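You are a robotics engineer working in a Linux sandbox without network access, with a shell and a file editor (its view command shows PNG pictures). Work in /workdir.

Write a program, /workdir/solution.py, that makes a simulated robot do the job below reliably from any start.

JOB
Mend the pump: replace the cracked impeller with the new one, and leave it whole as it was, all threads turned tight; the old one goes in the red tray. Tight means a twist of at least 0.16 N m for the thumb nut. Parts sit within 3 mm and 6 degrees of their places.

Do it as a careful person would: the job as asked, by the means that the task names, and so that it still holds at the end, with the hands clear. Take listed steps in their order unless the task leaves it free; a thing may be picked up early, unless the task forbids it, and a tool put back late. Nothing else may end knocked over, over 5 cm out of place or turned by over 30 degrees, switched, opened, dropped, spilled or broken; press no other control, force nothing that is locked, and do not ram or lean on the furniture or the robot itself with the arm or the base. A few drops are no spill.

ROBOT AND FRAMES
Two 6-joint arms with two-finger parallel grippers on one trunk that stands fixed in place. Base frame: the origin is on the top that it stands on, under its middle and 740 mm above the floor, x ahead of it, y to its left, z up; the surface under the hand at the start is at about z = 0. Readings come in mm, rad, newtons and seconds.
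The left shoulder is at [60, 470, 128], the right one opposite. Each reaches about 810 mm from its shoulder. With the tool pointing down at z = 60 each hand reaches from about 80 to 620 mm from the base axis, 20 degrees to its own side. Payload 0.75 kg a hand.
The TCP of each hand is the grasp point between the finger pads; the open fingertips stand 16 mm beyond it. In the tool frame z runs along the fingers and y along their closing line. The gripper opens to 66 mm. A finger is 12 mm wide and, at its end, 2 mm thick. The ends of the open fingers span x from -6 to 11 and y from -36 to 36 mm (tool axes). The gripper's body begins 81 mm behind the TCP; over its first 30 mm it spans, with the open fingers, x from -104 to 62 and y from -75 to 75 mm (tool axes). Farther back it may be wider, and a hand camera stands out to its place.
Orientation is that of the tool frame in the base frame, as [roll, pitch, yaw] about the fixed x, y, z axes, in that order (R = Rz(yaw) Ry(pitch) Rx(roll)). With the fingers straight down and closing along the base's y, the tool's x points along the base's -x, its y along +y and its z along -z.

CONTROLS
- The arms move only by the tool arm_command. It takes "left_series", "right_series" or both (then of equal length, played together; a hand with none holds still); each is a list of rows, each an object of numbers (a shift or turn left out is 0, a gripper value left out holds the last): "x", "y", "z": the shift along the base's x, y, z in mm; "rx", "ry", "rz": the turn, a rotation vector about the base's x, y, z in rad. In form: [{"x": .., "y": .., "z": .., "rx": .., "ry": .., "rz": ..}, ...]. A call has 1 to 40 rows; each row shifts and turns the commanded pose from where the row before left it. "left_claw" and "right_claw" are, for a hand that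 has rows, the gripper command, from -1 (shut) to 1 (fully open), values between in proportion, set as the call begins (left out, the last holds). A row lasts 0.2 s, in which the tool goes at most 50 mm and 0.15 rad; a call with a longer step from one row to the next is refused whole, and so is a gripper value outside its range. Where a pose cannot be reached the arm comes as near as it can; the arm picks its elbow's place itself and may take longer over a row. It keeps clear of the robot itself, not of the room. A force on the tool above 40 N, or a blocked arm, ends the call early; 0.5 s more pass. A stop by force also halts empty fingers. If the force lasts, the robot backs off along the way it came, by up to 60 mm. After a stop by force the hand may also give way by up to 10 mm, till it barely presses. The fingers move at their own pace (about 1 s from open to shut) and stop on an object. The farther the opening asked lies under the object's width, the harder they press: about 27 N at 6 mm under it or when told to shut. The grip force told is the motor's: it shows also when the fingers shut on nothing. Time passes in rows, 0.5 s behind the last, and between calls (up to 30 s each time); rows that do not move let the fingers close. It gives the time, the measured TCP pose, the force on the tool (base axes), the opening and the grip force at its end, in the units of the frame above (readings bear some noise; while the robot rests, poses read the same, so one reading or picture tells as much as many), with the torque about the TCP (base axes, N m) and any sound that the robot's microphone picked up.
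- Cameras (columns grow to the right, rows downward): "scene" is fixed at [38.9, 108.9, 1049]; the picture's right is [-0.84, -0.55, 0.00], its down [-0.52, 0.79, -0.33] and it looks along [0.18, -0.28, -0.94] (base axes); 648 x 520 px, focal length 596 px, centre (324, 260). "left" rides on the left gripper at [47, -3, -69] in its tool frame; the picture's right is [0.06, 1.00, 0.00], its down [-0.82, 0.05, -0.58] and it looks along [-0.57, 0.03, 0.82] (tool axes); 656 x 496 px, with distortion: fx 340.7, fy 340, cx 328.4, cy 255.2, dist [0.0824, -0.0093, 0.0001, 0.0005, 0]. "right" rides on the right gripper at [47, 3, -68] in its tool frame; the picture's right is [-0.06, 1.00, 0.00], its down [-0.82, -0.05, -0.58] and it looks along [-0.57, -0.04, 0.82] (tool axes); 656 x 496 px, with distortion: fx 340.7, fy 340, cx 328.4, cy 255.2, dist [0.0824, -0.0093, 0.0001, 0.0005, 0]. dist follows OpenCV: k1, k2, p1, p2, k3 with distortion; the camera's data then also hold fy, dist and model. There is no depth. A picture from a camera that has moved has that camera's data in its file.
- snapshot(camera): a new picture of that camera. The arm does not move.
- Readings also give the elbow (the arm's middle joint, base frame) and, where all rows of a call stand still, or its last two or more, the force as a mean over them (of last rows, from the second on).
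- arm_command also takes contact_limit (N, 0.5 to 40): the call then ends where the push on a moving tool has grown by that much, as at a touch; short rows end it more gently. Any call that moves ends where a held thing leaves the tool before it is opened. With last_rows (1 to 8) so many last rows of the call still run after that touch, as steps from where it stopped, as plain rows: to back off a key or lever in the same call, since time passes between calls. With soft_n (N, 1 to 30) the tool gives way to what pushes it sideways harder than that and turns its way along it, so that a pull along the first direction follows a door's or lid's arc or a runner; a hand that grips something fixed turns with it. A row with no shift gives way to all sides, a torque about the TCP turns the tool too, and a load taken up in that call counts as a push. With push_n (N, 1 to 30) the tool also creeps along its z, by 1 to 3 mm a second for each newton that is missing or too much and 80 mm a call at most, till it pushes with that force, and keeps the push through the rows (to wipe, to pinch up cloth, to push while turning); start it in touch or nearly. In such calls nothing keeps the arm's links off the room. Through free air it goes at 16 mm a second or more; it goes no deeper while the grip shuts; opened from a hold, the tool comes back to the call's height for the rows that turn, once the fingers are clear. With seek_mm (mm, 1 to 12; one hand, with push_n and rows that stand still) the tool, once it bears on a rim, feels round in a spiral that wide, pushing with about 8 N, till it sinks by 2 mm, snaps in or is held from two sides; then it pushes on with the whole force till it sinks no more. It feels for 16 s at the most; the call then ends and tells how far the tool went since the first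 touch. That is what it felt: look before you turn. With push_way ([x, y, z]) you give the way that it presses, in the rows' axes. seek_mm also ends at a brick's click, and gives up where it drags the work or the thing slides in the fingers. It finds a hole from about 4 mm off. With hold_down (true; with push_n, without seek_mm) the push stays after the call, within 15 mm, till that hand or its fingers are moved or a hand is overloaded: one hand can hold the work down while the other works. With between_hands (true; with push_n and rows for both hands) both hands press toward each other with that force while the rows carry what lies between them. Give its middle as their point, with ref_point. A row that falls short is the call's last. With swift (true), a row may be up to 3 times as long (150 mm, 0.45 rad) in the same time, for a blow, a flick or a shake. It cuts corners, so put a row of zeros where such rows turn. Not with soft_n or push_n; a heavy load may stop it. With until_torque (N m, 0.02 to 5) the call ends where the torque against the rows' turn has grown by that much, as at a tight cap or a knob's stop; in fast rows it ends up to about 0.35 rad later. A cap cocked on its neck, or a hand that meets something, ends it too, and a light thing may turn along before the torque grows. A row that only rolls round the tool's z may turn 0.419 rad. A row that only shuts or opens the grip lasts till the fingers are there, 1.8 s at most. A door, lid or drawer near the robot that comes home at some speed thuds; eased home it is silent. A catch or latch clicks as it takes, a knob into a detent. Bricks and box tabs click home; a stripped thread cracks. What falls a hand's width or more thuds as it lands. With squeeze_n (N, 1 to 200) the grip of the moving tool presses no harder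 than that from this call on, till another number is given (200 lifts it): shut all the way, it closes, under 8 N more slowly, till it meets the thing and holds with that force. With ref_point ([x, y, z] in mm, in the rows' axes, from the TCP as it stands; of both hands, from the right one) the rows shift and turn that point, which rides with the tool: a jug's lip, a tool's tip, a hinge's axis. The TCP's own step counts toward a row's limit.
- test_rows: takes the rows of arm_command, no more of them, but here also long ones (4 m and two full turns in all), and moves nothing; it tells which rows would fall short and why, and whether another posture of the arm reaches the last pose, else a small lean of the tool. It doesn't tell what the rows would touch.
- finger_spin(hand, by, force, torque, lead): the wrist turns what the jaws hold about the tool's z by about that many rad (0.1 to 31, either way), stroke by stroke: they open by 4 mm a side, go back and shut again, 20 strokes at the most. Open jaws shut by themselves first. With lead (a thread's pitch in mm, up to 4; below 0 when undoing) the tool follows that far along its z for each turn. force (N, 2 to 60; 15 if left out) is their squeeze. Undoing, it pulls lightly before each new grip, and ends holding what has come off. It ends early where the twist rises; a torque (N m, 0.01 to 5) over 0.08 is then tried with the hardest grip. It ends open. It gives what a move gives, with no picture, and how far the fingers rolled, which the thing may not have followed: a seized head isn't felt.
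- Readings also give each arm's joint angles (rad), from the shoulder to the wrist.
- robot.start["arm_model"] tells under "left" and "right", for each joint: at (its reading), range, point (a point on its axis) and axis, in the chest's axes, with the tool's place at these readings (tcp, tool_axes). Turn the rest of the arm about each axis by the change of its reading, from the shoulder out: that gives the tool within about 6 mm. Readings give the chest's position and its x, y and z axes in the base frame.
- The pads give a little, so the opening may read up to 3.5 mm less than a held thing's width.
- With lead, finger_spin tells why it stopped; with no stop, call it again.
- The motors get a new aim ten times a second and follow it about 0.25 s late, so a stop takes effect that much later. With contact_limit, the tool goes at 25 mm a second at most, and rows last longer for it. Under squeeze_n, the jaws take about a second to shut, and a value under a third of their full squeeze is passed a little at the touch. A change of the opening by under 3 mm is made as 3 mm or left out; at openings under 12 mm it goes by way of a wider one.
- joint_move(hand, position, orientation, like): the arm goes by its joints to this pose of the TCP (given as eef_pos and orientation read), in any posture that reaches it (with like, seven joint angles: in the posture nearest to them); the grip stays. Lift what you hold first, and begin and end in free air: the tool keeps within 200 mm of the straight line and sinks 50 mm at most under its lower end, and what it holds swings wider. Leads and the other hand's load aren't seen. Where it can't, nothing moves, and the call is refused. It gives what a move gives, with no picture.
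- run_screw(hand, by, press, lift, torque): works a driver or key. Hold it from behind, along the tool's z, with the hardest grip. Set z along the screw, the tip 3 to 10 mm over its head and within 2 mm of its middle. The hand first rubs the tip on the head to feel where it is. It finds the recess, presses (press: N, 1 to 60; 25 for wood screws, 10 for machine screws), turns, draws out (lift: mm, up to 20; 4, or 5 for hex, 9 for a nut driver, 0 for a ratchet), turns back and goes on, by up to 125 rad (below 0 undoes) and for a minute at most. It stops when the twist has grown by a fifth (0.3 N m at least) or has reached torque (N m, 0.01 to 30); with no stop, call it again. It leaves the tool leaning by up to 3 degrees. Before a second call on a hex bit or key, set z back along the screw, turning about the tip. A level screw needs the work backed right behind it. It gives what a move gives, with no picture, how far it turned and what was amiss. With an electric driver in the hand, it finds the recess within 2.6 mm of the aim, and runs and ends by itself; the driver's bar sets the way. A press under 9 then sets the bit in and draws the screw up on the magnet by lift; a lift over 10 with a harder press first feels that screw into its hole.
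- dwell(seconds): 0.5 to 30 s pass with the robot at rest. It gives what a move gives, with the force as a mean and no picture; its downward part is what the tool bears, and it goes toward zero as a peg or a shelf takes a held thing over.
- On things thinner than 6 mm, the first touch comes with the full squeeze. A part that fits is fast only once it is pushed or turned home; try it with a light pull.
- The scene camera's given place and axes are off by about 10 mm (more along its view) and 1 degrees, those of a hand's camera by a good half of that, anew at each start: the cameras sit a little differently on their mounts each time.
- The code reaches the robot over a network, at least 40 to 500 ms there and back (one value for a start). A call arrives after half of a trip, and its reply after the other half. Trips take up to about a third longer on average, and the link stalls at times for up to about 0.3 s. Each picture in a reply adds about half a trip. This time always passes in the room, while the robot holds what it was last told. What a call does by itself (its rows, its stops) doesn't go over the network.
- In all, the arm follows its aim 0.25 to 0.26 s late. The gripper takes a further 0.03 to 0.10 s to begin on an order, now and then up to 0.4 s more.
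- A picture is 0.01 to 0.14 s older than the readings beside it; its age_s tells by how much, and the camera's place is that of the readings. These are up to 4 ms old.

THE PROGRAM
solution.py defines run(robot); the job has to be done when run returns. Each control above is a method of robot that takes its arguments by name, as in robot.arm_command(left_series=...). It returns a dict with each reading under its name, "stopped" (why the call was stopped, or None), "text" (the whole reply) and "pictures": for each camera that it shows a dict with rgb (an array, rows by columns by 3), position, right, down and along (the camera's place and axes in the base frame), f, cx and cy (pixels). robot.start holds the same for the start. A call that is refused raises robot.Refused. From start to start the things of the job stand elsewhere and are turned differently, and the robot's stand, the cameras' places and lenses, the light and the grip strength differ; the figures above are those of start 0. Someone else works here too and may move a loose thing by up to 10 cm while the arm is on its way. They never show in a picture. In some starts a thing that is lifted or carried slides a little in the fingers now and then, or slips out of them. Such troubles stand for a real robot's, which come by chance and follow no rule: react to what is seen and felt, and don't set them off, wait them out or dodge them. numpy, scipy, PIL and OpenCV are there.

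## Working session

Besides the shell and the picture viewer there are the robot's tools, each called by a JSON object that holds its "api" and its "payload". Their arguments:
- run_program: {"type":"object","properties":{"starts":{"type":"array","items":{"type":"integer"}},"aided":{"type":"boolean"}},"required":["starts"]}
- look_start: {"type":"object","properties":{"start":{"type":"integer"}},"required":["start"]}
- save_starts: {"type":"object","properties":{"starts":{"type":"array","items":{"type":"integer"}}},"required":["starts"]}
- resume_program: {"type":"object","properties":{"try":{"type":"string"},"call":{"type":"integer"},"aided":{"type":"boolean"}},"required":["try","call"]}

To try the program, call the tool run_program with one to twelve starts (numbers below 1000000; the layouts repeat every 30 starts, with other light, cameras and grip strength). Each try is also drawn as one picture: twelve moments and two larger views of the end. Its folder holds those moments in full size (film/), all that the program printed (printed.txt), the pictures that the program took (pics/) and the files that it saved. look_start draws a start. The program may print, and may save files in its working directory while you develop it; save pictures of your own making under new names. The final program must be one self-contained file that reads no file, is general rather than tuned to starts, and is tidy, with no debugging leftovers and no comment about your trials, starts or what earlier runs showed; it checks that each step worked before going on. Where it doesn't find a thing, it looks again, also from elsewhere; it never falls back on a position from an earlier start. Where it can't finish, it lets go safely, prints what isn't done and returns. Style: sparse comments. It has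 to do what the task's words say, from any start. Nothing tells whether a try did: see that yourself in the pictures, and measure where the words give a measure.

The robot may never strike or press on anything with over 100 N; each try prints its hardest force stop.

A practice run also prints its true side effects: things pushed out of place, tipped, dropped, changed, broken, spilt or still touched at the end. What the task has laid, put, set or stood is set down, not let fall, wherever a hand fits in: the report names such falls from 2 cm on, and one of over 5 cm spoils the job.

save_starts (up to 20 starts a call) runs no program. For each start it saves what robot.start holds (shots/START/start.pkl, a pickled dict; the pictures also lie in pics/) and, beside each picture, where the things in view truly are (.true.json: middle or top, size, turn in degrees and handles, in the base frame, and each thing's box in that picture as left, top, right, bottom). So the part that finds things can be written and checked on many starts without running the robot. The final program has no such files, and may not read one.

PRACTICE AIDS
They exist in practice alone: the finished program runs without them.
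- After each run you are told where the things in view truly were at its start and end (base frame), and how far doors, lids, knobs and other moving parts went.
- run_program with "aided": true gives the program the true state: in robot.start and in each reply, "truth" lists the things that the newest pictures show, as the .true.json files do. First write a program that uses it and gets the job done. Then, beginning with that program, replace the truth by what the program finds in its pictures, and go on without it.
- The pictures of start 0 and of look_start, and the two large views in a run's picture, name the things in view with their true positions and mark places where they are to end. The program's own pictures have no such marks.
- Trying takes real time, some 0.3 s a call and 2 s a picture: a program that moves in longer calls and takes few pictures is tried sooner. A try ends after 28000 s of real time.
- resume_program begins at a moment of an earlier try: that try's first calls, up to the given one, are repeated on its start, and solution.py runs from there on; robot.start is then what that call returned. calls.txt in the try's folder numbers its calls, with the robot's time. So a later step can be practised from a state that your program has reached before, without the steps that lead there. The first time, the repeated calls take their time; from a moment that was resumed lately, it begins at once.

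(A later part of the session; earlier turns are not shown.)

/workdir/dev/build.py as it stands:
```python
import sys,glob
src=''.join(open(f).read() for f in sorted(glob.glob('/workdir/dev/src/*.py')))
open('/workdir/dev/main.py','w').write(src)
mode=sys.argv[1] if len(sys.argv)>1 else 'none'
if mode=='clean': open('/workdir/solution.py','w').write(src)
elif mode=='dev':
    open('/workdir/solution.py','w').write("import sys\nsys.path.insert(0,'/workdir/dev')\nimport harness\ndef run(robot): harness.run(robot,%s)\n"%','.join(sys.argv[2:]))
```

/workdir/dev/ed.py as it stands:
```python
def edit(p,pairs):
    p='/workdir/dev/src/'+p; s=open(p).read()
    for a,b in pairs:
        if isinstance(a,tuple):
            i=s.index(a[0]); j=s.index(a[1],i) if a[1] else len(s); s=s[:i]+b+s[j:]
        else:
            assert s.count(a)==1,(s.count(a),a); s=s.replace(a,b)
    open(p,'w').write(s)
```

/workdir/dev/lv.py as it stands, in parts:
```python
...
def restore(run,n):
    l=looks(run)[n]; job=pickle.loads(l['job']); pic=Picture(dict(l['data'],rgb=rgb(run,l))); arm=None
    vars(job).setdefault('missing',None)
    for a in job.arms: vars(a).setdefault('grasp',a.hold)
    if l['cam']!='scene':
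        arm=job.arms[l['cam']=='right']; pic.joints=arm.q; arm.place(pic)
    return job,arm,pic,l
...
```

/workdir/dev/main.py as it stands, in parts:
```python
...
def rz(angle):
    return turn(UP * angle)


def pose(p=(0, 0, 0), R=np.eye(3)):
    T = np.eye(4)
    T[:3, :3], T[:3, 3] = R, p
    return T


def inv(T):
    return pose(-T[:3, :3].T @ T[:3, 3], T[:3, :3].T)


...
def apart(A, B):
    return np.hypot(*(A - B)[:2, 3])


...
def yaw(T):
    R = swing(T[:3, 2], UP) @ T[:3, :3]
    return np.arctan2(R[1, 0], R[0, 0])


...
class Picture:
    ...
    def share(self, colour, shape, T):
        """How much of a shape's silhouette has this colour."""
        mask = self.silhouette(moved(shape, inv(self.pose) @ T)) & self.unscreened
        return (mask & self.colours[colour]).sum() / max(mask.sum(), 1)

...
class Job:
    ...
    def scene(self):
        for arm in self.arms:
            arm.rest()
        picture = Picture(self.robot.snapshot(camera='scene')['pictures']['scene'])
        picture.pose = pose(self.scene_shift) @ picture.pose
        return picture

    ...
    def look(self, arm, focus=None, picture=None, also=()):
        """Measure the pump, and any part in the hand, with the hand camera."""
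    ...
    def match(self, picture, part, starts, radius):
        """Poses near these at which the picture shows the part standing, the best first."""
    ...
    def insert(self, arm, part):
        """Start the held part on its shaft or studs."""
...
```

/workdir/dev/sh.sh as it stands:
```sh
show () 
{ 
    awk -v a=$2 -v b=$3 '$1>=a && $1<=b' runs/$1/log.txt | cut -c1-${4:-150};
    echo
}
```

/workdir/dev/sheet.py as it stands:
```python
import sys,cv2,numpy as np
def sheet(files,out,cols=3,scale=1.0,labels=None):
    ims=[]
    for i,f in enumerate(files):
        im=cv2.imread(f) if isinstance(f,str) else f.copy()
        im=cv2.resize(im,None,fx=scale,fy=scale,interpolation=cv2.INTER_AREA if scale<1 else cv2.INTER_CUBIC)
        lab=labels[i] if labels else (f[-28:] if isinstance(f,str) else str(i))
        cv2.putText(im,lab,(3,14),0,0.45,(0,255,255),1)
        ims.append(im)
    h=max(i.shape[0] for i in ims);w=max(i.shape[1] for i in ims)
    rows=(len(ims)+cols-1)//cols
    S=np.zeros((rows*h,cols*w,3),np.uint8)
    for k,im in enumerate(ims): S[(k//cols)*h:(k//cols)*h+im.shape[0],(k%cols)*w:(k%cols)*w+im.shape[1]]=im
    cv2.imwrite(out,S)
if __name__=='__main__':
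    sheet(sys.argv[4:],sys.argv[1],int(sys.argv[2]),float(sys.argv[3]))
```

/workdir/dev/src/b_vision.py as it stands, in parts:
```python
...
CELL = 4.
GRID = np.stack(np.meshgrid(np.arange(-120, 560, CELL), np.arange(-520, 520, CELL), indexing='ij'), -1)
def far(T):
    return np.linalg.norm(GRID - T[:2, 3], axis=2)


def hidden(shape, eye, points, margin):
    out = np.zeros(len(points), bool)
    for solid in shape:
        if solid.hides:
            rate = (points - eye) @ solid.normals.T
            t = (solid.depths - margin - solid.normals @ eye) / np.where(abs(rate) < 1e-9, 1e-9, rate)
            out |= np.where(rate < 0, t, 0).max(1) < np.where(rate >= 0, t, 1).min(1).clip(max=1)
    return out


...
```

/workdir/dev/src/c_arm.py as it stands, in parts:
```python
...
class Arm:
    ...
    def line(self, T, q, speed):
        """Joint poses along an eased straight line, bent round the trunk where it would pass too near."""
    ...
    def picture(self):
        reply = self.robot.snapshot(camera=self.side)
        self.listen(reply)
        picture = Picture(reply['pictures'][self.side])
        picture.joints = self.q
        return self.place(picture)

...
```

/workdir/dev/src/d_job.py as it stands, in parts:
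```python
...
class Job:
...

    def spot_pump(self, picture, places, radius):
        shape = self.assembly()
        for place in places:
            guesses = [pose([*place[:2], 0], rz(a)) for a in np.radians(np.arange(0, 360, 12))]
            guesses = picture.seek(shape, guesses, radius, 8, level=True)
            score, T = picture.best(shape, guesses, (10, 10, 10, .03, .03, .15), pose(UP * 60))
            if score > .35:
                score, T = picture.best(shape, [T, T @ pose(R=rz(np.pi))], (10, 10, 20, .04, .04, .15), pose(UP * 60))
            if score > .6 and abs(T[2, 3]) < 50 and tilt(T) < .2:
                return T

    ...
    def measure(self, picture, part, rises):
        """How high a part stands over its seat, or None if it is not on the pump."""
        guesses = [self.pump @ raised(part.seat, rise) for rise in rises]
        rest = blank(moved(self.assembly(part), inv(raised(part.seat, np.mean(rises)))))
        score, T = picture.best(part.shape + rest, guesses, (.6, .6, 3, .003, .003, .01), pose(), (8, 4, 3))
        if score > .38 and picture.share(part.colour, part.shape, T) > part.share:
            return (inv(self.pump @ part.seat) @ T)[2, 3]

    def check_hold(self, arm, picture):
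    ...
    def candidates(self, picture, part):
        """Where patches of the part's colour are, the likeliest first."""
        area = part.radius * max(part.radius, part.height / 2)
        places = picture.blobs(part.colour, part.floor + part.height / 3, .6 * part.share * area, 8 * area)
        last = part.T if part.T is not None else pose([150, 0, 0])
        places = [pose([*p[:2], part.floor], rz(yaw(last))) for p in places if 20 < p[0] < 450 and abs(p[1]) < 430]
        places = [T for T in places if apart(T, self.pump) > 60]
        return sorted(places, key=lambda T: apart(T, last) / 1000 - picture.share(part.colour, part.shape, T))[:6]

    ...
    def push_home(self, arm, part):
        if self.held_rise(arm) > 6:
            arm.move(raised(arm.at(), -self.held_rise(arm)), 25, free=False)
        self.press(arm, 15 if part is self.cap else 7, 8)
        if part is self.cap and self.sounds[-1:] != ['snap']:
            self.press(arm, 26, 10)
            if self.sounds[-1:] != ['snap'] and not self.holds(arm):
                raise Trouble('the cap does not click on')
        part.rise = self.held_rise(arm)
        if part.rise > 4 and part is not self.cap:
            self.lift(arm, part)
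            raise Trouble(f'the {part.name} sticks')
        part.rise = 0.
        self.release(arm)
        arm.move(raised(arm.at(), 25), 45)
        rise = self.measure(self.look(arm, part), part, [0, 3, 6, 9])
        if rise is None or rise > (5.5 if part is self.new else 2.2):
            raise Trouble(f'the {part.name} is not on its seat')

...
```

```bash
cd /workdir; . dev/sh.sh; show 044_start91 176 225 170 | grep -v "calibrate"; show 044_start91 278 305 170 | grep -v "calibrate"
```

```text
176  336    move [ 65.6 259.   38.8] err [ 0.3 -0.7  0.6 -0.4  0.   0.2] push 2.3
177  336    match new impeller [ 65.3 258.    4.7] yaw -0 sc 0.81 share 0.97 new_imp[67,267,20]/-170/0
178  337    settle 1 [-0.2 -1.8  0.5 -0.4  0.   0.1] -> [-0.2 -0.3  1.   0.1  0.2  0. ]
179  338   grip
180  340   lift
181  342    move [ 65.8 257.7  62.7] err [ 0.4  0.7 -2.3  0.7  0.1  0.1] push -2.9
182  342    check_hold sc 0.81 hold [ 0.5  0.2 33.3] tilt -1.0 op 13.4 new_imp[67,266,46]/-171/1
182  342   insert
183  346    travel [127.   11.9 154.7] err [ 1.3  0.1  4.7 -0.7 -0.3  0.2] push -1.4
184  346    check_hold sc 0.81 hold [ 1.  0. 33.] tilt -1.5 op 13.2 new_imp[131,19,133]/168/1
184  346    look l sc 0.77 [127.9  11.8  -0. ] yaw -81.3 tilt 0.0 tcp [125.7  11.9 150. ] drain_p[139,19,49]/-81/0
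185  348    move [127.9  11.7 137. ] err [-1.1 -0.1  1.8 -0.2  0.2 -0.1] push 0.4
186  349    settle 1 [-1.2 -0.1  1.8 -0.2  0.2 -0.1] -> [-0.  -0.3  1.8 -0.2  0.3 -0.3]
187  349    check_hold sc 0.77 hold [ 1.1 -0.  33. ] tilt -1.6 op 13.2 new_imp[134,19,118]/169/2
187  349    look l sc 0.74 [127.6  12.    0.3] yaw -81.0 tilt 0.0 tcp [127.6  12.3 135.3] drain_p[139,19,49]/-81/0
188  350    dip 7.0 z 129.6 push 1.0 op 13.2
189  351    dip 3.0 z 128.6 push 1.8 op 13.2
190  352    dip 3.0 z 123.4 push 1.3 op 13.2
191  352    check_hold sc 0.74 hold [ 1.1 -0.  32.8] tilt -1.3 op 13.2 new_imp[133,19,106]/169/1
191  352    look l sc 0.79 [127.4  12.2   0.7] yaw -81.0 tilt 0.0 tcp [127.2  12.  123.4] drain_p[139,19,49]/-81/0
191  352   push_home
191  352    held_rise 32.4
191  352    held_rise 32.4
192  355    move [127.2  12.   91. ] err [-0.3  1.1 -2.6  0.7  0.1 -0.1] push 2.0
193  356    dip 3.8 z 89.8 push 2.2 op 13.2
194  357    dip 3.6 z 89.5 push 6.0 op 13.2
195  358    dip 2.0 z 89.6 push 10.2 op 13.2
195  358    held_rise -1.4
195  358   release
198  363    move [127.6  11.1 114.6] err [ 0.4 -0.8  1.  -0.2 -0.1  0.2] push -2.0
199  363    look l sc 0.75 [127.5  12.1   0.1] yaw -81.1 tilt 0.0 tcp [127.1  11.9 113.6] drain_p[139,19,49]/-81/0
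199  363    measure new impeller sc 0.41 9.31 believed 0.00 new_imp[133,18,73]/169/0
199  363 ## Trouble: the new impeller is not on its seat.
199  363   recover
199  363   back_off
202  367    move [127.1  12.  127.8] err [-0.1 -0.6  2.  -0.2  0.  -0. ] push -1.9
202  367   find_pump
203  369    travel [124.6  63.8 250. ] err [ 1.3  0.8 -0.1 -0.   0.  -0.1] push -1.3
204  369    look l sc 0.71 [129.8  11.   -1.7] yaw -81.0 tilt 0.5 tcp [123.4  61.5 250.4] drain_p[139,19,49]/-81/0
204  369   check_seat
205  372    travel [128.6  11.6 144.7] err [-0.7  0.3 -2.9  0.2 -0.  -0.4] push 1.6
206  372    look l sc 0.74 [127.8  10.8  -0.3] yaw -81.5 tilt 0.0 tcp [129.2  11.5 147.7] drain_p[139,19,49]/-81/0
206  372    measure new impeller sc 0.63 0.33 believed 0.00 new_imp[133,18,73]/169/0
206  372   approach
207  374    travel [127.8  10.7 136.2] err [-0.6 -0.4 -1.6  0.2  0.1 -0.2] push 1.4
208  374    look l sc 0.72 [127.7  10.9  -0.3] yaw -81.5 tilt 0.0 tcp [128.4  11.2 137.7] drain_p[139,19,49]/-81/0
208  374    measure new impeller sc 0.38 None believed 0.00 new_imp[133,18,73]/169/0
208  374 ## Trouble: the new impeller is not on the pump.
208  374   recover
208  374   back_off
211  378    move [128.   12.  147.5] err [ 0.2 -0.7  1.8 -0.5 -0.1 -0. ] push -2.2
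211  378   find_pump
212  380    travel [125.1  62.8 250. ] err [-0.5  0.1 -0.6 -0.1 -0.   0. ] push -1.7
213  380    look l sc 0.68 [129.3   9.5  -1.7] yaw -81.4 tilt 0.5 tcp [125.7  61.5 250.8] drain_p[139,19,49]/-81/0
213  380   check_seat
214  384    travel [128.1  10.  144.8] err [ 0.9 -1.5  1.6 -0.4  0.1 -0.2] push 0.5
215  384    look l sc 0.74 [127.6   9.7  -0.3] yaw -81.8 tilt 0.0 tcp [127.1  11.6 143.3] drain_p[139,19,49]/-81/0
215  384    measure new impeller sc 0.65 0.13 believed 0.00 new_imp[133,18,73]/169/0
215  384   approach
216  385    travel [127.6   9.6 136.2] err [ 0.   1.1 -0.5  0.  -0.   0.1] push 1.3
217  385    look l sc 0.70 [127.8   9.4  -0.1] yaw -81.7 tilt 0.0 tcp [127.6   8.5 136.7] drain_p[139,19,49]/-81/0
217  385    measure new impeller sc 0.52 0.15 believed 0.00 new_imp[133,18,73]/169/0
218  387    move [127.7   9.4 115.4] err [-0.2  0.2 -1.1  0.  -0.1  0.1] push 2.0
219  390    move [127.7   9.4  91.4] err [-0.8 -0.2 -1.7  0.1  0.2 -0.1] push 1.5
220  390    look l sc 0.75 [127.4   9.2  -0.2] yaw -81.7 tilt 0.0 tcp [128.5   9.7  93.1] drain_p[139,19,49]/-81/0
220  390    measure new impeller sc 0.57 -0.39 believed 0.00 new_imp[133,18,73]/169/0
221  391    settle 1 [-1.2 -0.5 -1.8  0.1  0.2 -0.2] -> [-0.7 -0.5  0.  -0.   0.2 -0.2]
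222  392   grip
223  394   push_home
223  394    held_rise 0.0
224  394    dip 4.2 z 91.0 push 2.8 op 13.2
225  395    dip 3.2 z 91.0 push 9.9 op 13.2
225  395    held_rise 0.1
225  395   release

280  464    move [125.1  10.4 154. ] err [ 0.   0.7 -0.1  0.1 -0.   0.1] push -2.0
281  464    look l sc 0.67 [125.7  10.9  -0.2] yaw -81.7 tilt 0.0 tcp [125.1   9.6 154.1] drain_p[139,19,49]/-81/0
281  464    measure cover sc 0.82 -0.04 believed 0.00 pump_co[133,17,100]/-81/0
281  464 == fit thumb nut
281  464   approach
282  468    travel [278.8  29.4 101.2] err [-1.4  0.7  0.1  0.3  0.1 -0.3] push 1.2
283  468    match thumb nut [278.7  28.5  -0.9] yaw 139 sc 0.77 share 0.99 thumb_n[283,37,16]/-142/0 thumb_n[257,-70,16]/-179/0
283  468    roomy 0
284  471    move [278.7  28.5  56.1] err [ 0.2  0.4 -1.2  0.4  0.2  0. ] push 1.0
285  473    move [278.7  28.5  32.1] err [ 0.5  0.4 -0.9  0.1  0.1  0.2] push 0.9
286  473    match thumb nut NONE thumb_n[271,-14,16]/-142/0 thumb_n[257,-70,16]/-179/0
286  473    match thumb nut [ 432.3 -120.1   -1.7] yaw 139 sc 0.57 share 0.41 thumb_n[271,-14,16]/-142/0 thumb_n[257,-70,16]/-179/0
286  473 ## Trouble: the hand does not get round the thumb nut.
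286  473   recover
286  473   back_off
288  479    move [277.6  29.1 160.3] err [ 0.2 -0.2  1.5 -0.1 -0.   0.4] push -1.6
288  479   find_pump
289  482    travel [124.7  63.5 250. ] err [-1.  -1.  -1.7  0.5 -0.1 -0.1] push -1.4
290  482    look l sc 0.69 [128.5  10.9  -0.5] yaw -81.6 tilt 0.8 tcp [125.7  64.4 251.7] drain_p[139,19,49]/-81/0
290  482   check_seat
291  485    travel [118.5  62.5 165.4] err [-0.2  0.   0.1  0.2 -0.   0. ] push 1.8
292  485    look l sc 0.65 [127.3  11.3   0.4] yaw -81.6 tilt 0.1 tcp [118.4  64.3 165.1] drain_p[139,19,49]/-81/0
292  485    measure thumb nut sc 0.11 None believed 10.71 thumb_n[271,-14,16]/-142/0 thumb_n[257,-70,16]/-179/0
292  485   search
294  492    travel [ 408.1 -143.9  170. ] err [ 0.8 -0.2  2.1  0.3 -0.4  0.1] push -1.8
295  492    match thumb nut NONE thumb_n[271,-14,16]/-142/0 thumb_n[257,-70,16]/-179/0
295  492    match thumb nut [ 394.8 -199.     0. ] yaw 139 sc 0.67 share 0.97 thumb_n[271,-14,16]/-142/0 thumb_n[257,-70,16]/-179/0
295  492   approach
296  495    travel [ 394.8 -199.   101.5] err [-1.4 -1.9 -4.4 -0.7  0.8 -0.3] push 5.6
297  495    match thumb nut NONE thumb_n[271,-14,16]/-142/0 thumb_n[257,-70,16]/-179/0
297  495    match thumb nut NONE thumb_n[271,-14,16]/-142/0 thumb_n[257,-70,16]/-179/0
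297  495 ## Trouble: the thumb nut is not where it was.
297  495   recover
297  495   back_off
299  498    move [ 395.9 -197.3  160.3] err [ 0.4 -0.7  1.6  0.2 -0.2  0.2] push -2.2
299  498   find_pump
300  502    travel [133.5 -42.2 250. ] err [ 0.6 -1.1  1.3 -0.1 -0.1 -0.1] push -1.7
301  502    look r sc 0.78 [127.1  13.2  -0.8] yaw -80.2 tilt 0.9 tcp [132.8 -40.9 248.9] drain_p[139,19,49]/-81/0
301  502   check_seat
303  510    travel [116.6  62.4 165.7] err [ 0.2 -1.1  1.6 -0.2 -0.1  0.1] push -2.7
304  510    look l sc 0.65 [127.8  11.5   0.7] yaw -81.1 tilt 0.8 tcp [116.4  63.5 164.1] drain_p[139,19,49]/-81/0
304  510    measure thumb nut sc 0.14 None believed 10.71 thumb_n[271,-14,16]/-142/0 thumb_n[257,-70,16]/-179/0
304  510   search
```

```bash
cd /workdir; . dev/sh.sh; show 044_start91 304 316 170 | grep -v "calibrate"; show 044_start88 386 400 170;  show 044_start86 90 100 170; cd dev; python lv.py 44.91 3 0.8 283 286 295 297 199 208
```

```text
304  510    look l sc 0.65 [127.8  11.5   0.7] yaw -81.1 tilt 0.8 tcp [116.4  63.5 164.1] drain_p[139,19,49]/-81/0
304  510    measure thumb nut sc 0.14 None believed 10.71 thumb_n[271,-14,16]/-142/0 thumb_n[257,-70,16]/-179/0
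304  510   search
306  517    travel [ 369.  -221.1  170. ] err [-0.6 -0.4 -0.8 -0.1  0.2  0.2] push -0.8
307  517    match thumb nut NONE thumb_n[271,-14,16]/-142/0 thumb_n[257,-70,16]/-179/0
307  517    match thumb nut NONE thumb_n[271,-14,16]/-142/0 thumb_n[257,-70,16]/-179/0
307  517   scene
310  524    travel [ 239.  -111.3  170. ] err [ 1.8 -0.5 -0.6  0.   0.  -0.3] push -1.5
311  524    match thumb nut NONE thumb_n[271,-14,16]/-142/0 thumb_n[257,-70,16]/-179/0
311  524    match thumb nut [265.9 -16.7  -1. ] yaw 139 sc 0.87 share 0.91 thumb_n[271,-14,16]/-142/0 thumb_n[257,-70,16]/-179/0
312  526   approach
313  531    travel [265.9 -16.7 100.5] err [ 2.4  0.8  2.8 -0.1 -0.3  0.3] push 1.0
314  531    match thumb nut [264.4 -20.8  -1.2] yaw 139 sc 0.75 share 1.00 thumb_n[271,-14,16]/-142/0 thumb_n[257,-70,16]/-179/0
314  531    roomy 0
315  533    move [264.4 -20.7  55.8] err [-1.  -0.3 -0.7 -0.1  0.  -0.1] push 1.0
316  535    move [264.4 -20.7  31.8] err [-1.1  0.4  0.   0.1  0.2 -0.2] push 1.4

386  703    travel [311.9  13.5 165.9] err [ 0.   0.2  2.4  0.  -0.1 -0.2] push -2.3
387  703    look l sc 0.75 [309.1  65.8   0.5] yaw -85.0 tilt 0.0 tcp [311.7  13.2 163.5] drain_p[304,57,49]/-86/0
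387  703    measure thumb nut sc 0.11 None believed 9.81 thumb_n[296,108,93]/121/0 thumb_n[154,110,16]/-175/0
387  703   search
388  707    travel [165.6 138.6 170. ] err [-1.4 -0.9  0.1  0.1  0.3  0. ] push 2.4
389  707    match thumb nut [162.  116.   -1.2] yaw 104 sc 0.94 share 1.00 thumb_n[296,108,93]/121/0 thumb_n[154,110,16]/-175/0
389  707   approach
390  710    travel [162.  116.  100.3] err [-0.2  0.7  1.8 -0.2 -0.1  0.1] push 2.0
391  710    match thumb nut [163.1 116.1  -1. ] yaw 104 sc 0.92 share 1.00 thumb_n[296,108,93]/121/0 thumb_n[154,110,16]/-175/0
391  710    roomy 0
392  713    move [163.1 116.1  56. ] err [-0.4 -0.1 -0.4  0.2  0.1 -0.1] push 2.7
393  715    move [163.1 116.1  32. ] err [ 0.2  1.1  0.4  0.2  0.1 -0.1] push 0.9
394  715    match thumb nut [163.3 116.5  -0.2] yaw 104 sc 0.79 share 1.00 thumb_n[296,108,93]/121/0 thumb_n[154,110,16]/-175/0
396  718    settle 2 [ 0.3  1.6  1.2  0.2  0.1 -0.1] -> [ 0.4  0.4  1.4 -0.   0.1 -0. ]
397  719   grip
398  721   lift
399  723    move [163.2 115.6  56.9] err [-0.3  0.8 -0.1 -0.   0.2 -0.3] push -2.3
400  723    check_hold sc 0.79 hold [ 0.8  0.1 32.3] tilt -0.2 op 25.6 thumb_n[296,108,93]/121/0 thumb_n[155,110,41]/-175/0
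400  723   insert

 90  158    calibrate left 0.95 [ 46.8  -1.2 -64.7] [-34.7   0.6  86.3] offset [-0.  -0.1 -0.6  2.6  1.7 -2.5]
 90  158    look l sc 0.89 [171.7 -32.7  -0.6] yaw -103.9 tilt 0.5 tcp [161.9  15.  251.1] drain_p[166,-41,49]/-103/0
 90  158   check_seat
 91  160    travel [182.9  18.2 165.4] err [-1.3 -1.  -0.  -0.   0.4  0.3] push 1.1
 92  160    look l sc 0.78 [170.5 -32.2   0. ] yaw -103.8 tilt 0.1 tcp [183.9  19.9 165.3] drain_p[166,-41,49]/-103/0
 92  160    measure thumb nut sc 0.16 None believed 11.53 thumb_n[287,49,16]/-163/0 thumb_n[149,-90,93]/-103/0
 92  160   search
 93  163    travel [282.8  82.8 170. ] err [ 1.5  0.6 -0.9  0.3  0.  -0.1] push 0.6
 94  163    match thumb nut [297.9  54.3   0.2] yaw 114 sc 0.95 share 1.00 thumb_n[287,49,16]/-163/0 thumb_n[149,-90,93]/-103/0
 94  163   approach
 95  165    travel [297.9  54.3 101.7] err [-1.4 -2.7  0.8 -0.4  0.1  0. ] push 1.9
 96  165    match thumb nut [297.6  53.9   0.3] yaw 114 sc 0.85 share 1.00 thumb_n[287,49,16]/-163/0 thumb_n[149,-90,93]/-103/0
 96  165    roomy 0
 97  167    move [297.6  53.9  57.3] err [ 0.7 -1.6  1.4 -0.  -0.1 -0.2] push 1.2
 98  169    move [297.6  53.9  33.3] err [-0.2 -0.2  1.6 -0.3 -0.2  0.1] push 2.3
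 99  169    match thumb nut [297.5  53.8   1.1] yaw 114 sc 0.81 share 1.00 thumb_n[287,49,16]/-163/0 thumb_n[149,-90,93]/-103/0
```

View /workdir/dev/a.png

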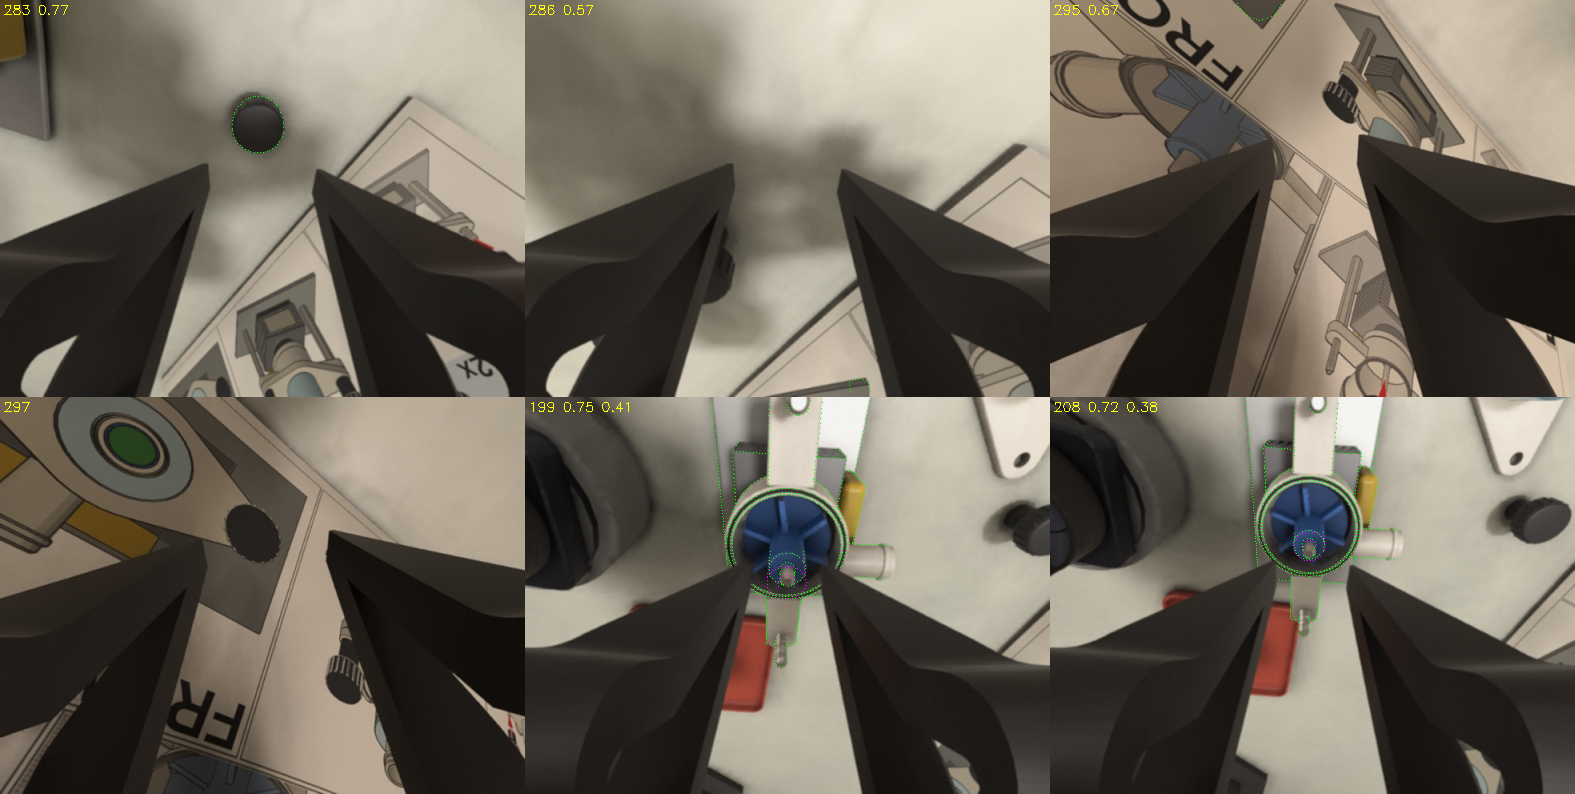

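```bash
cd /workdir/dev; cat lv.py; cat > an27.py <<'E'
import sys,glob,pickle,json
sys.path.insert(0,'/workdir/dev')
import harness; from main import *
tiles=[]
for s in (91,86,88,89,110,90):
    d='/workdir/runs/044_start%d/'%s
    f=sorted(glob.glob(d+'state*.pkl'),key=lambda f:int(f.split('state')[-1][:-4]))[0]
    job=pickle.load(open(f,'rb'))
    im=np.uint8((job.free+2)*63)[::-1,::-1]; im=cv2.resize(im,None,fx=2,fy=2,interpolation=cv2.INTER_NEAREST); im=cv2.cvtColor(im,cv2.COLOR_GRAY2BGR)
    for x in (0,100,200,300,400): cv2.line(im,(0,int((560-x)/2)),(12,int((560-x)/2)),(0,0,255),1)
    sc=cv2.imread(sorted(glob.glob(d+'pics/*scene.png'))[-1]); sc=cv2.resize(sc,(424,340))
    tiles.append(np.hstack([im,sc]))
cv2.imwrite('a.png',np.vstack([np.hstack(tiles[i:i+2]) for i in (0,2,4)]))
E
python an27.py; python - <<'E'
import json,glob
for t in json.load(open(glob.glob('/workdir/shots/1/pics/*scene*.true.json')[0])):
    print(t if isinstance(t,str) else {k:v for k,v in t.items() if k in('name','centre','size','yaw','tilt')})
E
```

```text
import sys,pickle,glob;sys.path.insert(0,'/workdir/dev')
from harness import *
from sheet import sheet
def folder(run):
    a=str(run).split('.'); return glob.glob('/workdir/runs/%03d_start%s'%(int(a[0]),a[1] if len(a)>1 else '*'))[0]
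import functools,os
@functools.cache
def looks(run):
    L=pickle.load(open(folder(run)+'/looks.pkl','rb')); F=sorted(glob.glob(folder(run)+'/pics/*.png'),key=lambda f:int(os.path.basename(f).split('_')[0]))[-len(L):]
    for l,f in zip(L,F): l['file']=f; assert l['cam'] in f
    return {l['n']:l for l in L}
def rgb(run,l): return cv2.imread(l['file'])[:,:,::-1]
def restore(run,n):
    l=looks(run)[n]; job=pickle.loads(l['job']); pic=Picture(dict(l['data'],rgb=rgb(run,l))); arm=None
    vars(job).setdefault('missing',None)
    for a in job.arms: vars(a).setdefault('grasp',a.hold)
    if l['cam']!='scene':
        arm=job.arms[l['cam']=='right']; pic.joints=arm.q; arm.place(pic)
    return job,arm,pic,l
if __name__=='__main__':
    run=sys.argv[1]; L=looks(run)
    if len(sys.argv)==2: print([(n,l['stack'][-3]) for n,l in L.items()]); sys.exit()
    cols,scale=int(sys.argv[2]),float(sys.argv[3]); ns=[]
    for a in sys.argv[4:]:
        if '-' in a: lo,hi=map(int,a.split('-')); ns+=[n for n in L if lo<=n<=hi]
        else: ns.append(int(a))
    ims=[]
    for n in ns:
        im=cv2.resize(np.ascontiguousarray(rgb(run,L[n])[:,:,::-1]),None,fx=scale,fy=scale,interpolation=cv2.INTER_AREA if scale<1 else cv2.INTER_CUBIC)
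        for (sc,uv),c in zip(L[n]['fits'],[(0,255,0),(255,0,255),(0,255,255),(0,0,255),(255,255,0)]*9):
            for p in ((uv+.5)*scale-.5).round().astype(int): im[min(p[1],im.shape[0]-1),min(p[0],im.shape[1]-1)]=c
        ims.append(im)
    sheet(ims,'/workdir/dev/a.png',cols,1,['%d %s'%(n,' '.join('%.2f'%f[0] for f in L[n]['fits'])) for n in ns])
time_s
things
```

View /workdir/dev/a.png

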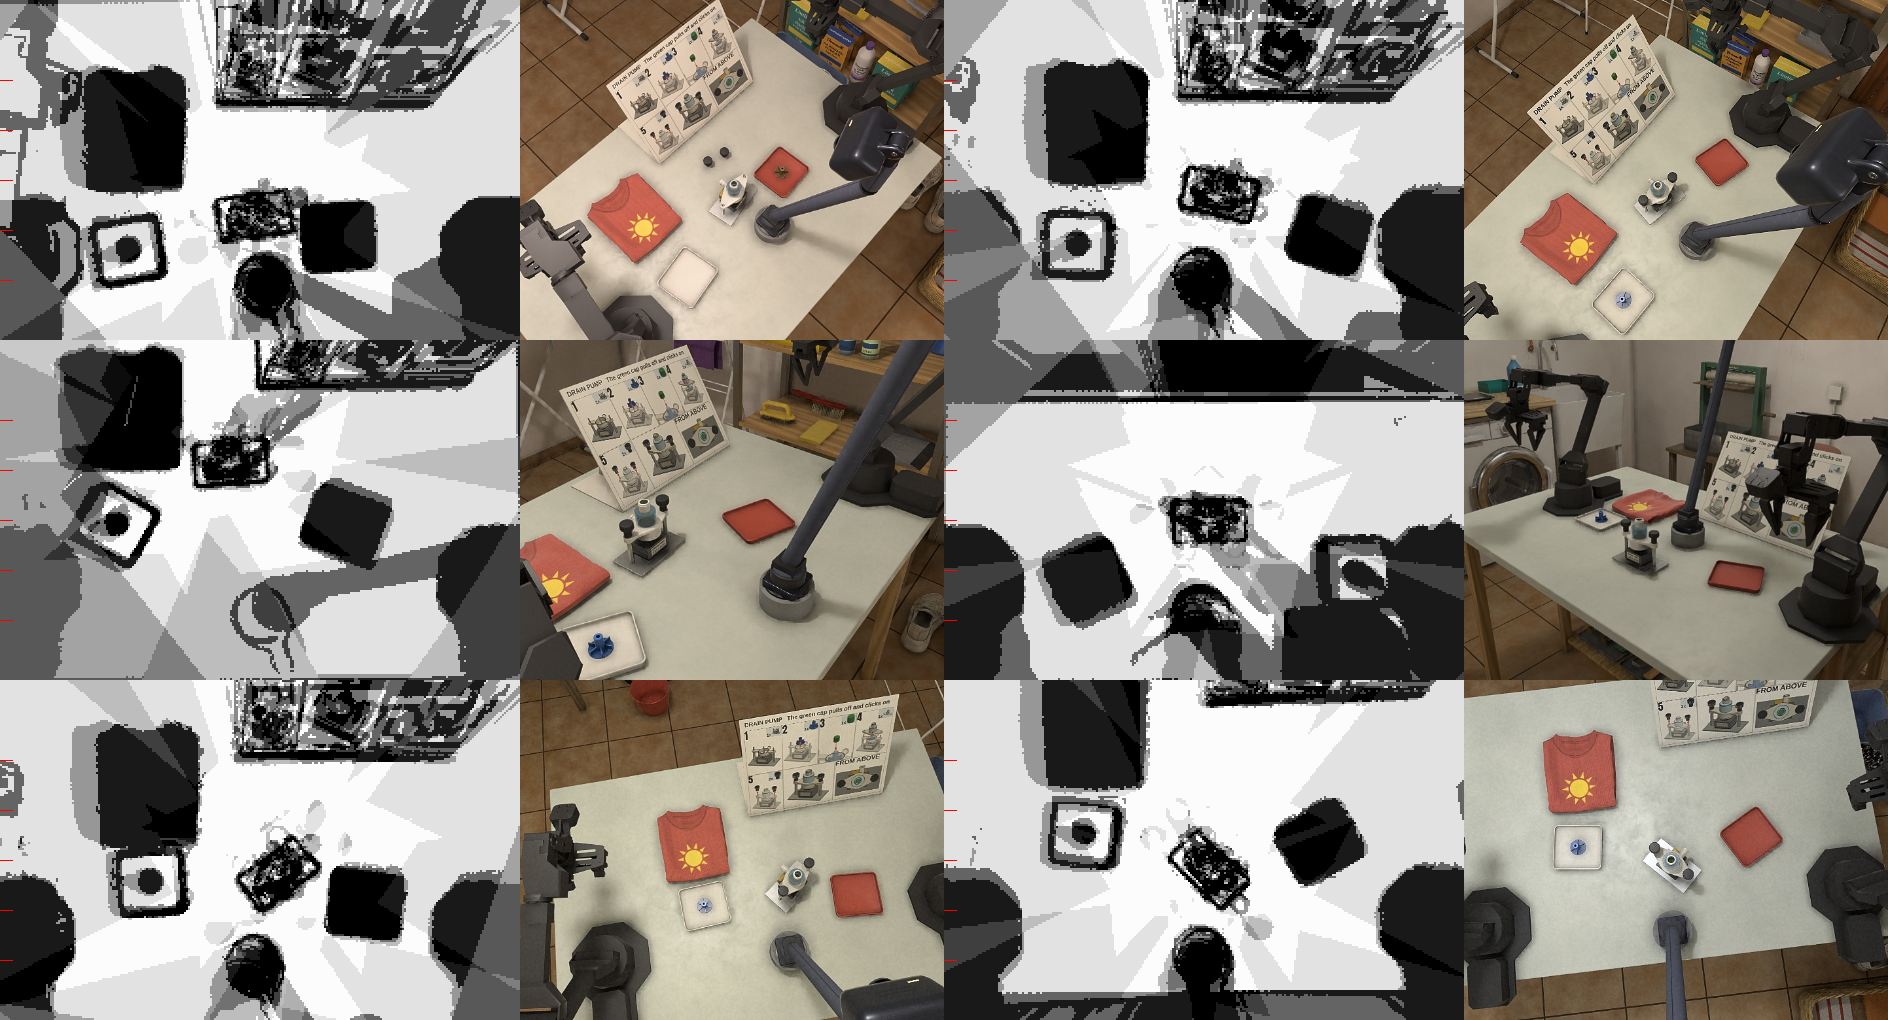

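```bash
cd /workdir/dev; cat > an28.py <<'E'
import sys,re,glob,multiprocessing as mp
from lv import *
def one(d):
    run='%d.%s'%(int(d.split('/')[-1][:3]),d.split('start')[-1]); out=[]
    for line in open(d+'/log.txt'):
        m=re.match(r'\s*(\d+)\s+\d+\s+measure (.*?) sc (\S+) (\S+) believed (\S+) ?(.*)',line)
        if not m or m[2]=='thumb nut': continue
        n=int(m[1]); job,arm,pic,l=restore(run,n)
        part=[p for p in job.parts if p.name==m[2]][0]
        for p in job.parts: vars(p).setdefault('entry',p.pin-p.seat[2,3])
        try: job.look(arm,part,pic)
        except Trouble: continue
        sh=pic.share(part.colour,part.shape,job.pump@part.seat)
        out.append((m[2],float(m[3]),m[4],sh,run,n,l['stack'][-3]))
    return out
if __name__=='__main__':
    with mp.Pool(8) as p: res=sum(p.map(one,sorted(glob.glob('/workdir/runs/044_*')+glob.glob('/workdir/runs/031_*'))),[])
    for name in ('new impeller','cracked impeller','shaft cap','cover'):
        r=[x for x in res if x[0]==name]; sc=np.array([x[1] for x in r]); sh=np.array([x[3] for x in r]); ri=np.array([float(x[2]) for x in r if x[2]!='None'])
        print(name,len(r),'score',np.percentile(sc,[0,5,25,50]).round(2).tolist(),'share',np.percentile(sh,[0,5,25,50]).round(2).tolist(),'rise',np.percentile(ri,[0,5,50,95,100]).round(1).tolist())
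        for x in r:
            if x[2]=='None' or abs(float(x[2]))>2 or x[1]<.5: print('   ',x[1:3],round(x[3],2),x[4:])
E
nproc; time python an28.py
```

```text
2
new impeller 31 score [0.37, 0.39, 0.52, 0.62] share [0.0, 0.0, 0.87, 0.88] rise [-0.4, -0.2, 0.3, 1.9, 9.3]
    (0.47, '0.93') 0.84 ('31.95', 204, 'push_home')
    (0.4, 'None') 0.0 ('44.107', 183, 'check_seat')
    (0.37, 'None') 0.01 ('44.110', 195, 'check_seat')
    (0.69, '2.08') 0.87 ('44.88', 206, 'push_home')
    (0.4, 'None') 0.0 ('44.90', 186, 'check_seat')
    (0.41, '9.31') 0.89 ('44.91', 199, 'push_home')
    (0.38, 'None') 0.92 ('44.91', 208, 'sight')
    (0.49, '1.29') 0.89 ('44.91', 229, 'push_home')
cracked impeller 44 score [0.41, 0.48, 0.56, 0.6] share [0.73, 0.77, 0.83, 0.86] rise [-0.2, -0.0, 0.8, 2.2, 2.6]
    (0.63, '2.36') 0.9 ('31.106', 156, 'sight')
    (0.48, '0.33') 0.89 ('31.106', 159, 'sight')
    (0.71, '2.3') 0.89 ('44.81', 159, 'sight')
    (0.48, '1.23') 0.87 ('44.87', 154, 'sight')
    (0.41, '1.4') 0.92 ('44.89', 159, 'sight')
    (0.65, '2.64') 0.92 ('44.91', 152, 'sight')
shaft cap 102 score [0.67, 0.74, 0.83, 0.89] share [0.0, 0.65, 0.8, 0.86] rise [-1.0, -0.8, 0.4, 1.7, 2.2]
    (0.89, '2.13') 0.88 ('31.109', 154, 'check_seat')
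    (1.0, '2.15') 0.87 ('31.109', 173, 'check_seat')
    (0.78, '2.05') 0.88 ('31.112', 232, 'push_home')
    (0.67, 'None') 0.0 ('44.109', 226, 'check_seat')
cover 100 score [0.65, 0.71, 0.76, 0.8] share [0.18, 0.19, 0.2, 0.21] rise [-0.3, -0.0, 0.2, 2.1, 2.4]
    (0.9, '2.22') 0.24 ('31.106', 274, 'check_seat')
    (0.81, '2.45') 0.22 ('31.106', 276, 'sight')
    (0.77, '2.21') 0.21 ('31.106', 279, 'sight')
    (0.92, '2.14') 0.24 ('31.107', 320, 'check_seat')
    (0.78, '2.15') 0.2 ('31.107', 325, 'sight')
    (0.81, '2.2') 0.21 ('31.113', 312, 'sight')
    (0.76, '2.05') 0.2 ('31.113', 315, 'sight')
real	0m44.522s
user	1m26.086s
sys	0m1.167s
```

```bash
cd /workdir/dev; python - <<'E'
from ed import edit
edit('d_job.py',[
("""        if score > .38 and picture.share(part.colour, part.shape, T) > part.share:
            return (inv(self.pump @ part.seat) @ T)[2, 3]
""","""        if score > .45 and picture.share(part.colour, part.shape, T) > part.share:
            return (inv(self.pump @ part.seat) @ T)[2, 3]
        if score > .3 and picture.share(part.colour, part.shape, guesses[0]) > .7:
            return rises[0]
"""),
("rise > (5.5 if part is self.new else 2.2)","rise > (5.5 if part is self.new else 3)"),
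("""        places = [pose([*p[:2], part.floor], rz(yaw(last))) for p in places if 20 < p[0] < 450 and abs(p[1]) < 430]
        places = [T for T in places if apart(T, self.pump) > 60]
""","""        places, bench = [pose([*p[:2], part.floor], rz(yaw(last))) for p in places], self.bench()
        places = [T for T in places if apart(T, self.pump) > 45 and bench[far(T) < CELL].any()]
"""),
("""    def spot_pump(""","""    def bench(self):
        \"\"\"The cells of the open table and of what it encloses; pictures of parts on the leaflet lie outside.\"\"\"
        free = cv2.morphologyEx(np.uint8(self.free >= 0), cv2.MORPH_OPEN, disc(14))
        _, labels = cv2.connectedComponents(free)
        table = labels == np.bincount(labels[free > 0], self.free[free > 0], 1).argmax()
        return (cv2.morphologyEx(np.uint8(table), cv2.MORPH_CLOSE, disc(85)) > 0) & (GRID[..., 0] > 0)

    def spot_pump("""),
])
edit('b_vision.py',[("def hidden(","""def disc(radius):
    return cv2.getStructuringElement(cv2.MORPH_ELLIPSE, (2 * int(radius / CELL) + 1,) * 2)


def hidden(""")])
E
python build.py none; cat > an27.py <<'E'
import sys,glob,pickle,json
sys.path.insert(0,'/workdir/dev')
import harness; from main import *
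tiles=[]
for d in sorted(glob.glob('/workdir/runs/044_*')+glob.glob('/workdir/runs/031_*'))+sorted(glob.glob('/workdir/runs/024_*'))[:6]:
    f=sorted(glob.glob(d+'/state*.pkl'),key=lambda f:int(f.split('state')[-1][:-4]))[0]
    job=pickle.load(open(f,'rb'))
    im=cv2.cvtColor(np.uint8((job.free+2)*63),cv2.COLOR_GRAY2BGR); b=job.bench(); im[~b,0]//=3; im[~b,1]//=2; im[~b,2]=np.maximum(im[~b,2],110)
    if job.new.T is not None: im[far(job.new.T)<8]=(255,0,0)
    im=cv2.resize(im[::-1,::-1],None,fx=1.2,fy=1.2); cv2.putText(im,d[-10:],(0,200),0,.4,(0,255,0)); tiles.append(im)
cv2.imwrite('a.png',np.vstack([np.hstack(tiles[i:i+6]) for i in range(0,30,6)]))
E
python an27.py
```

```text
(no output)
```

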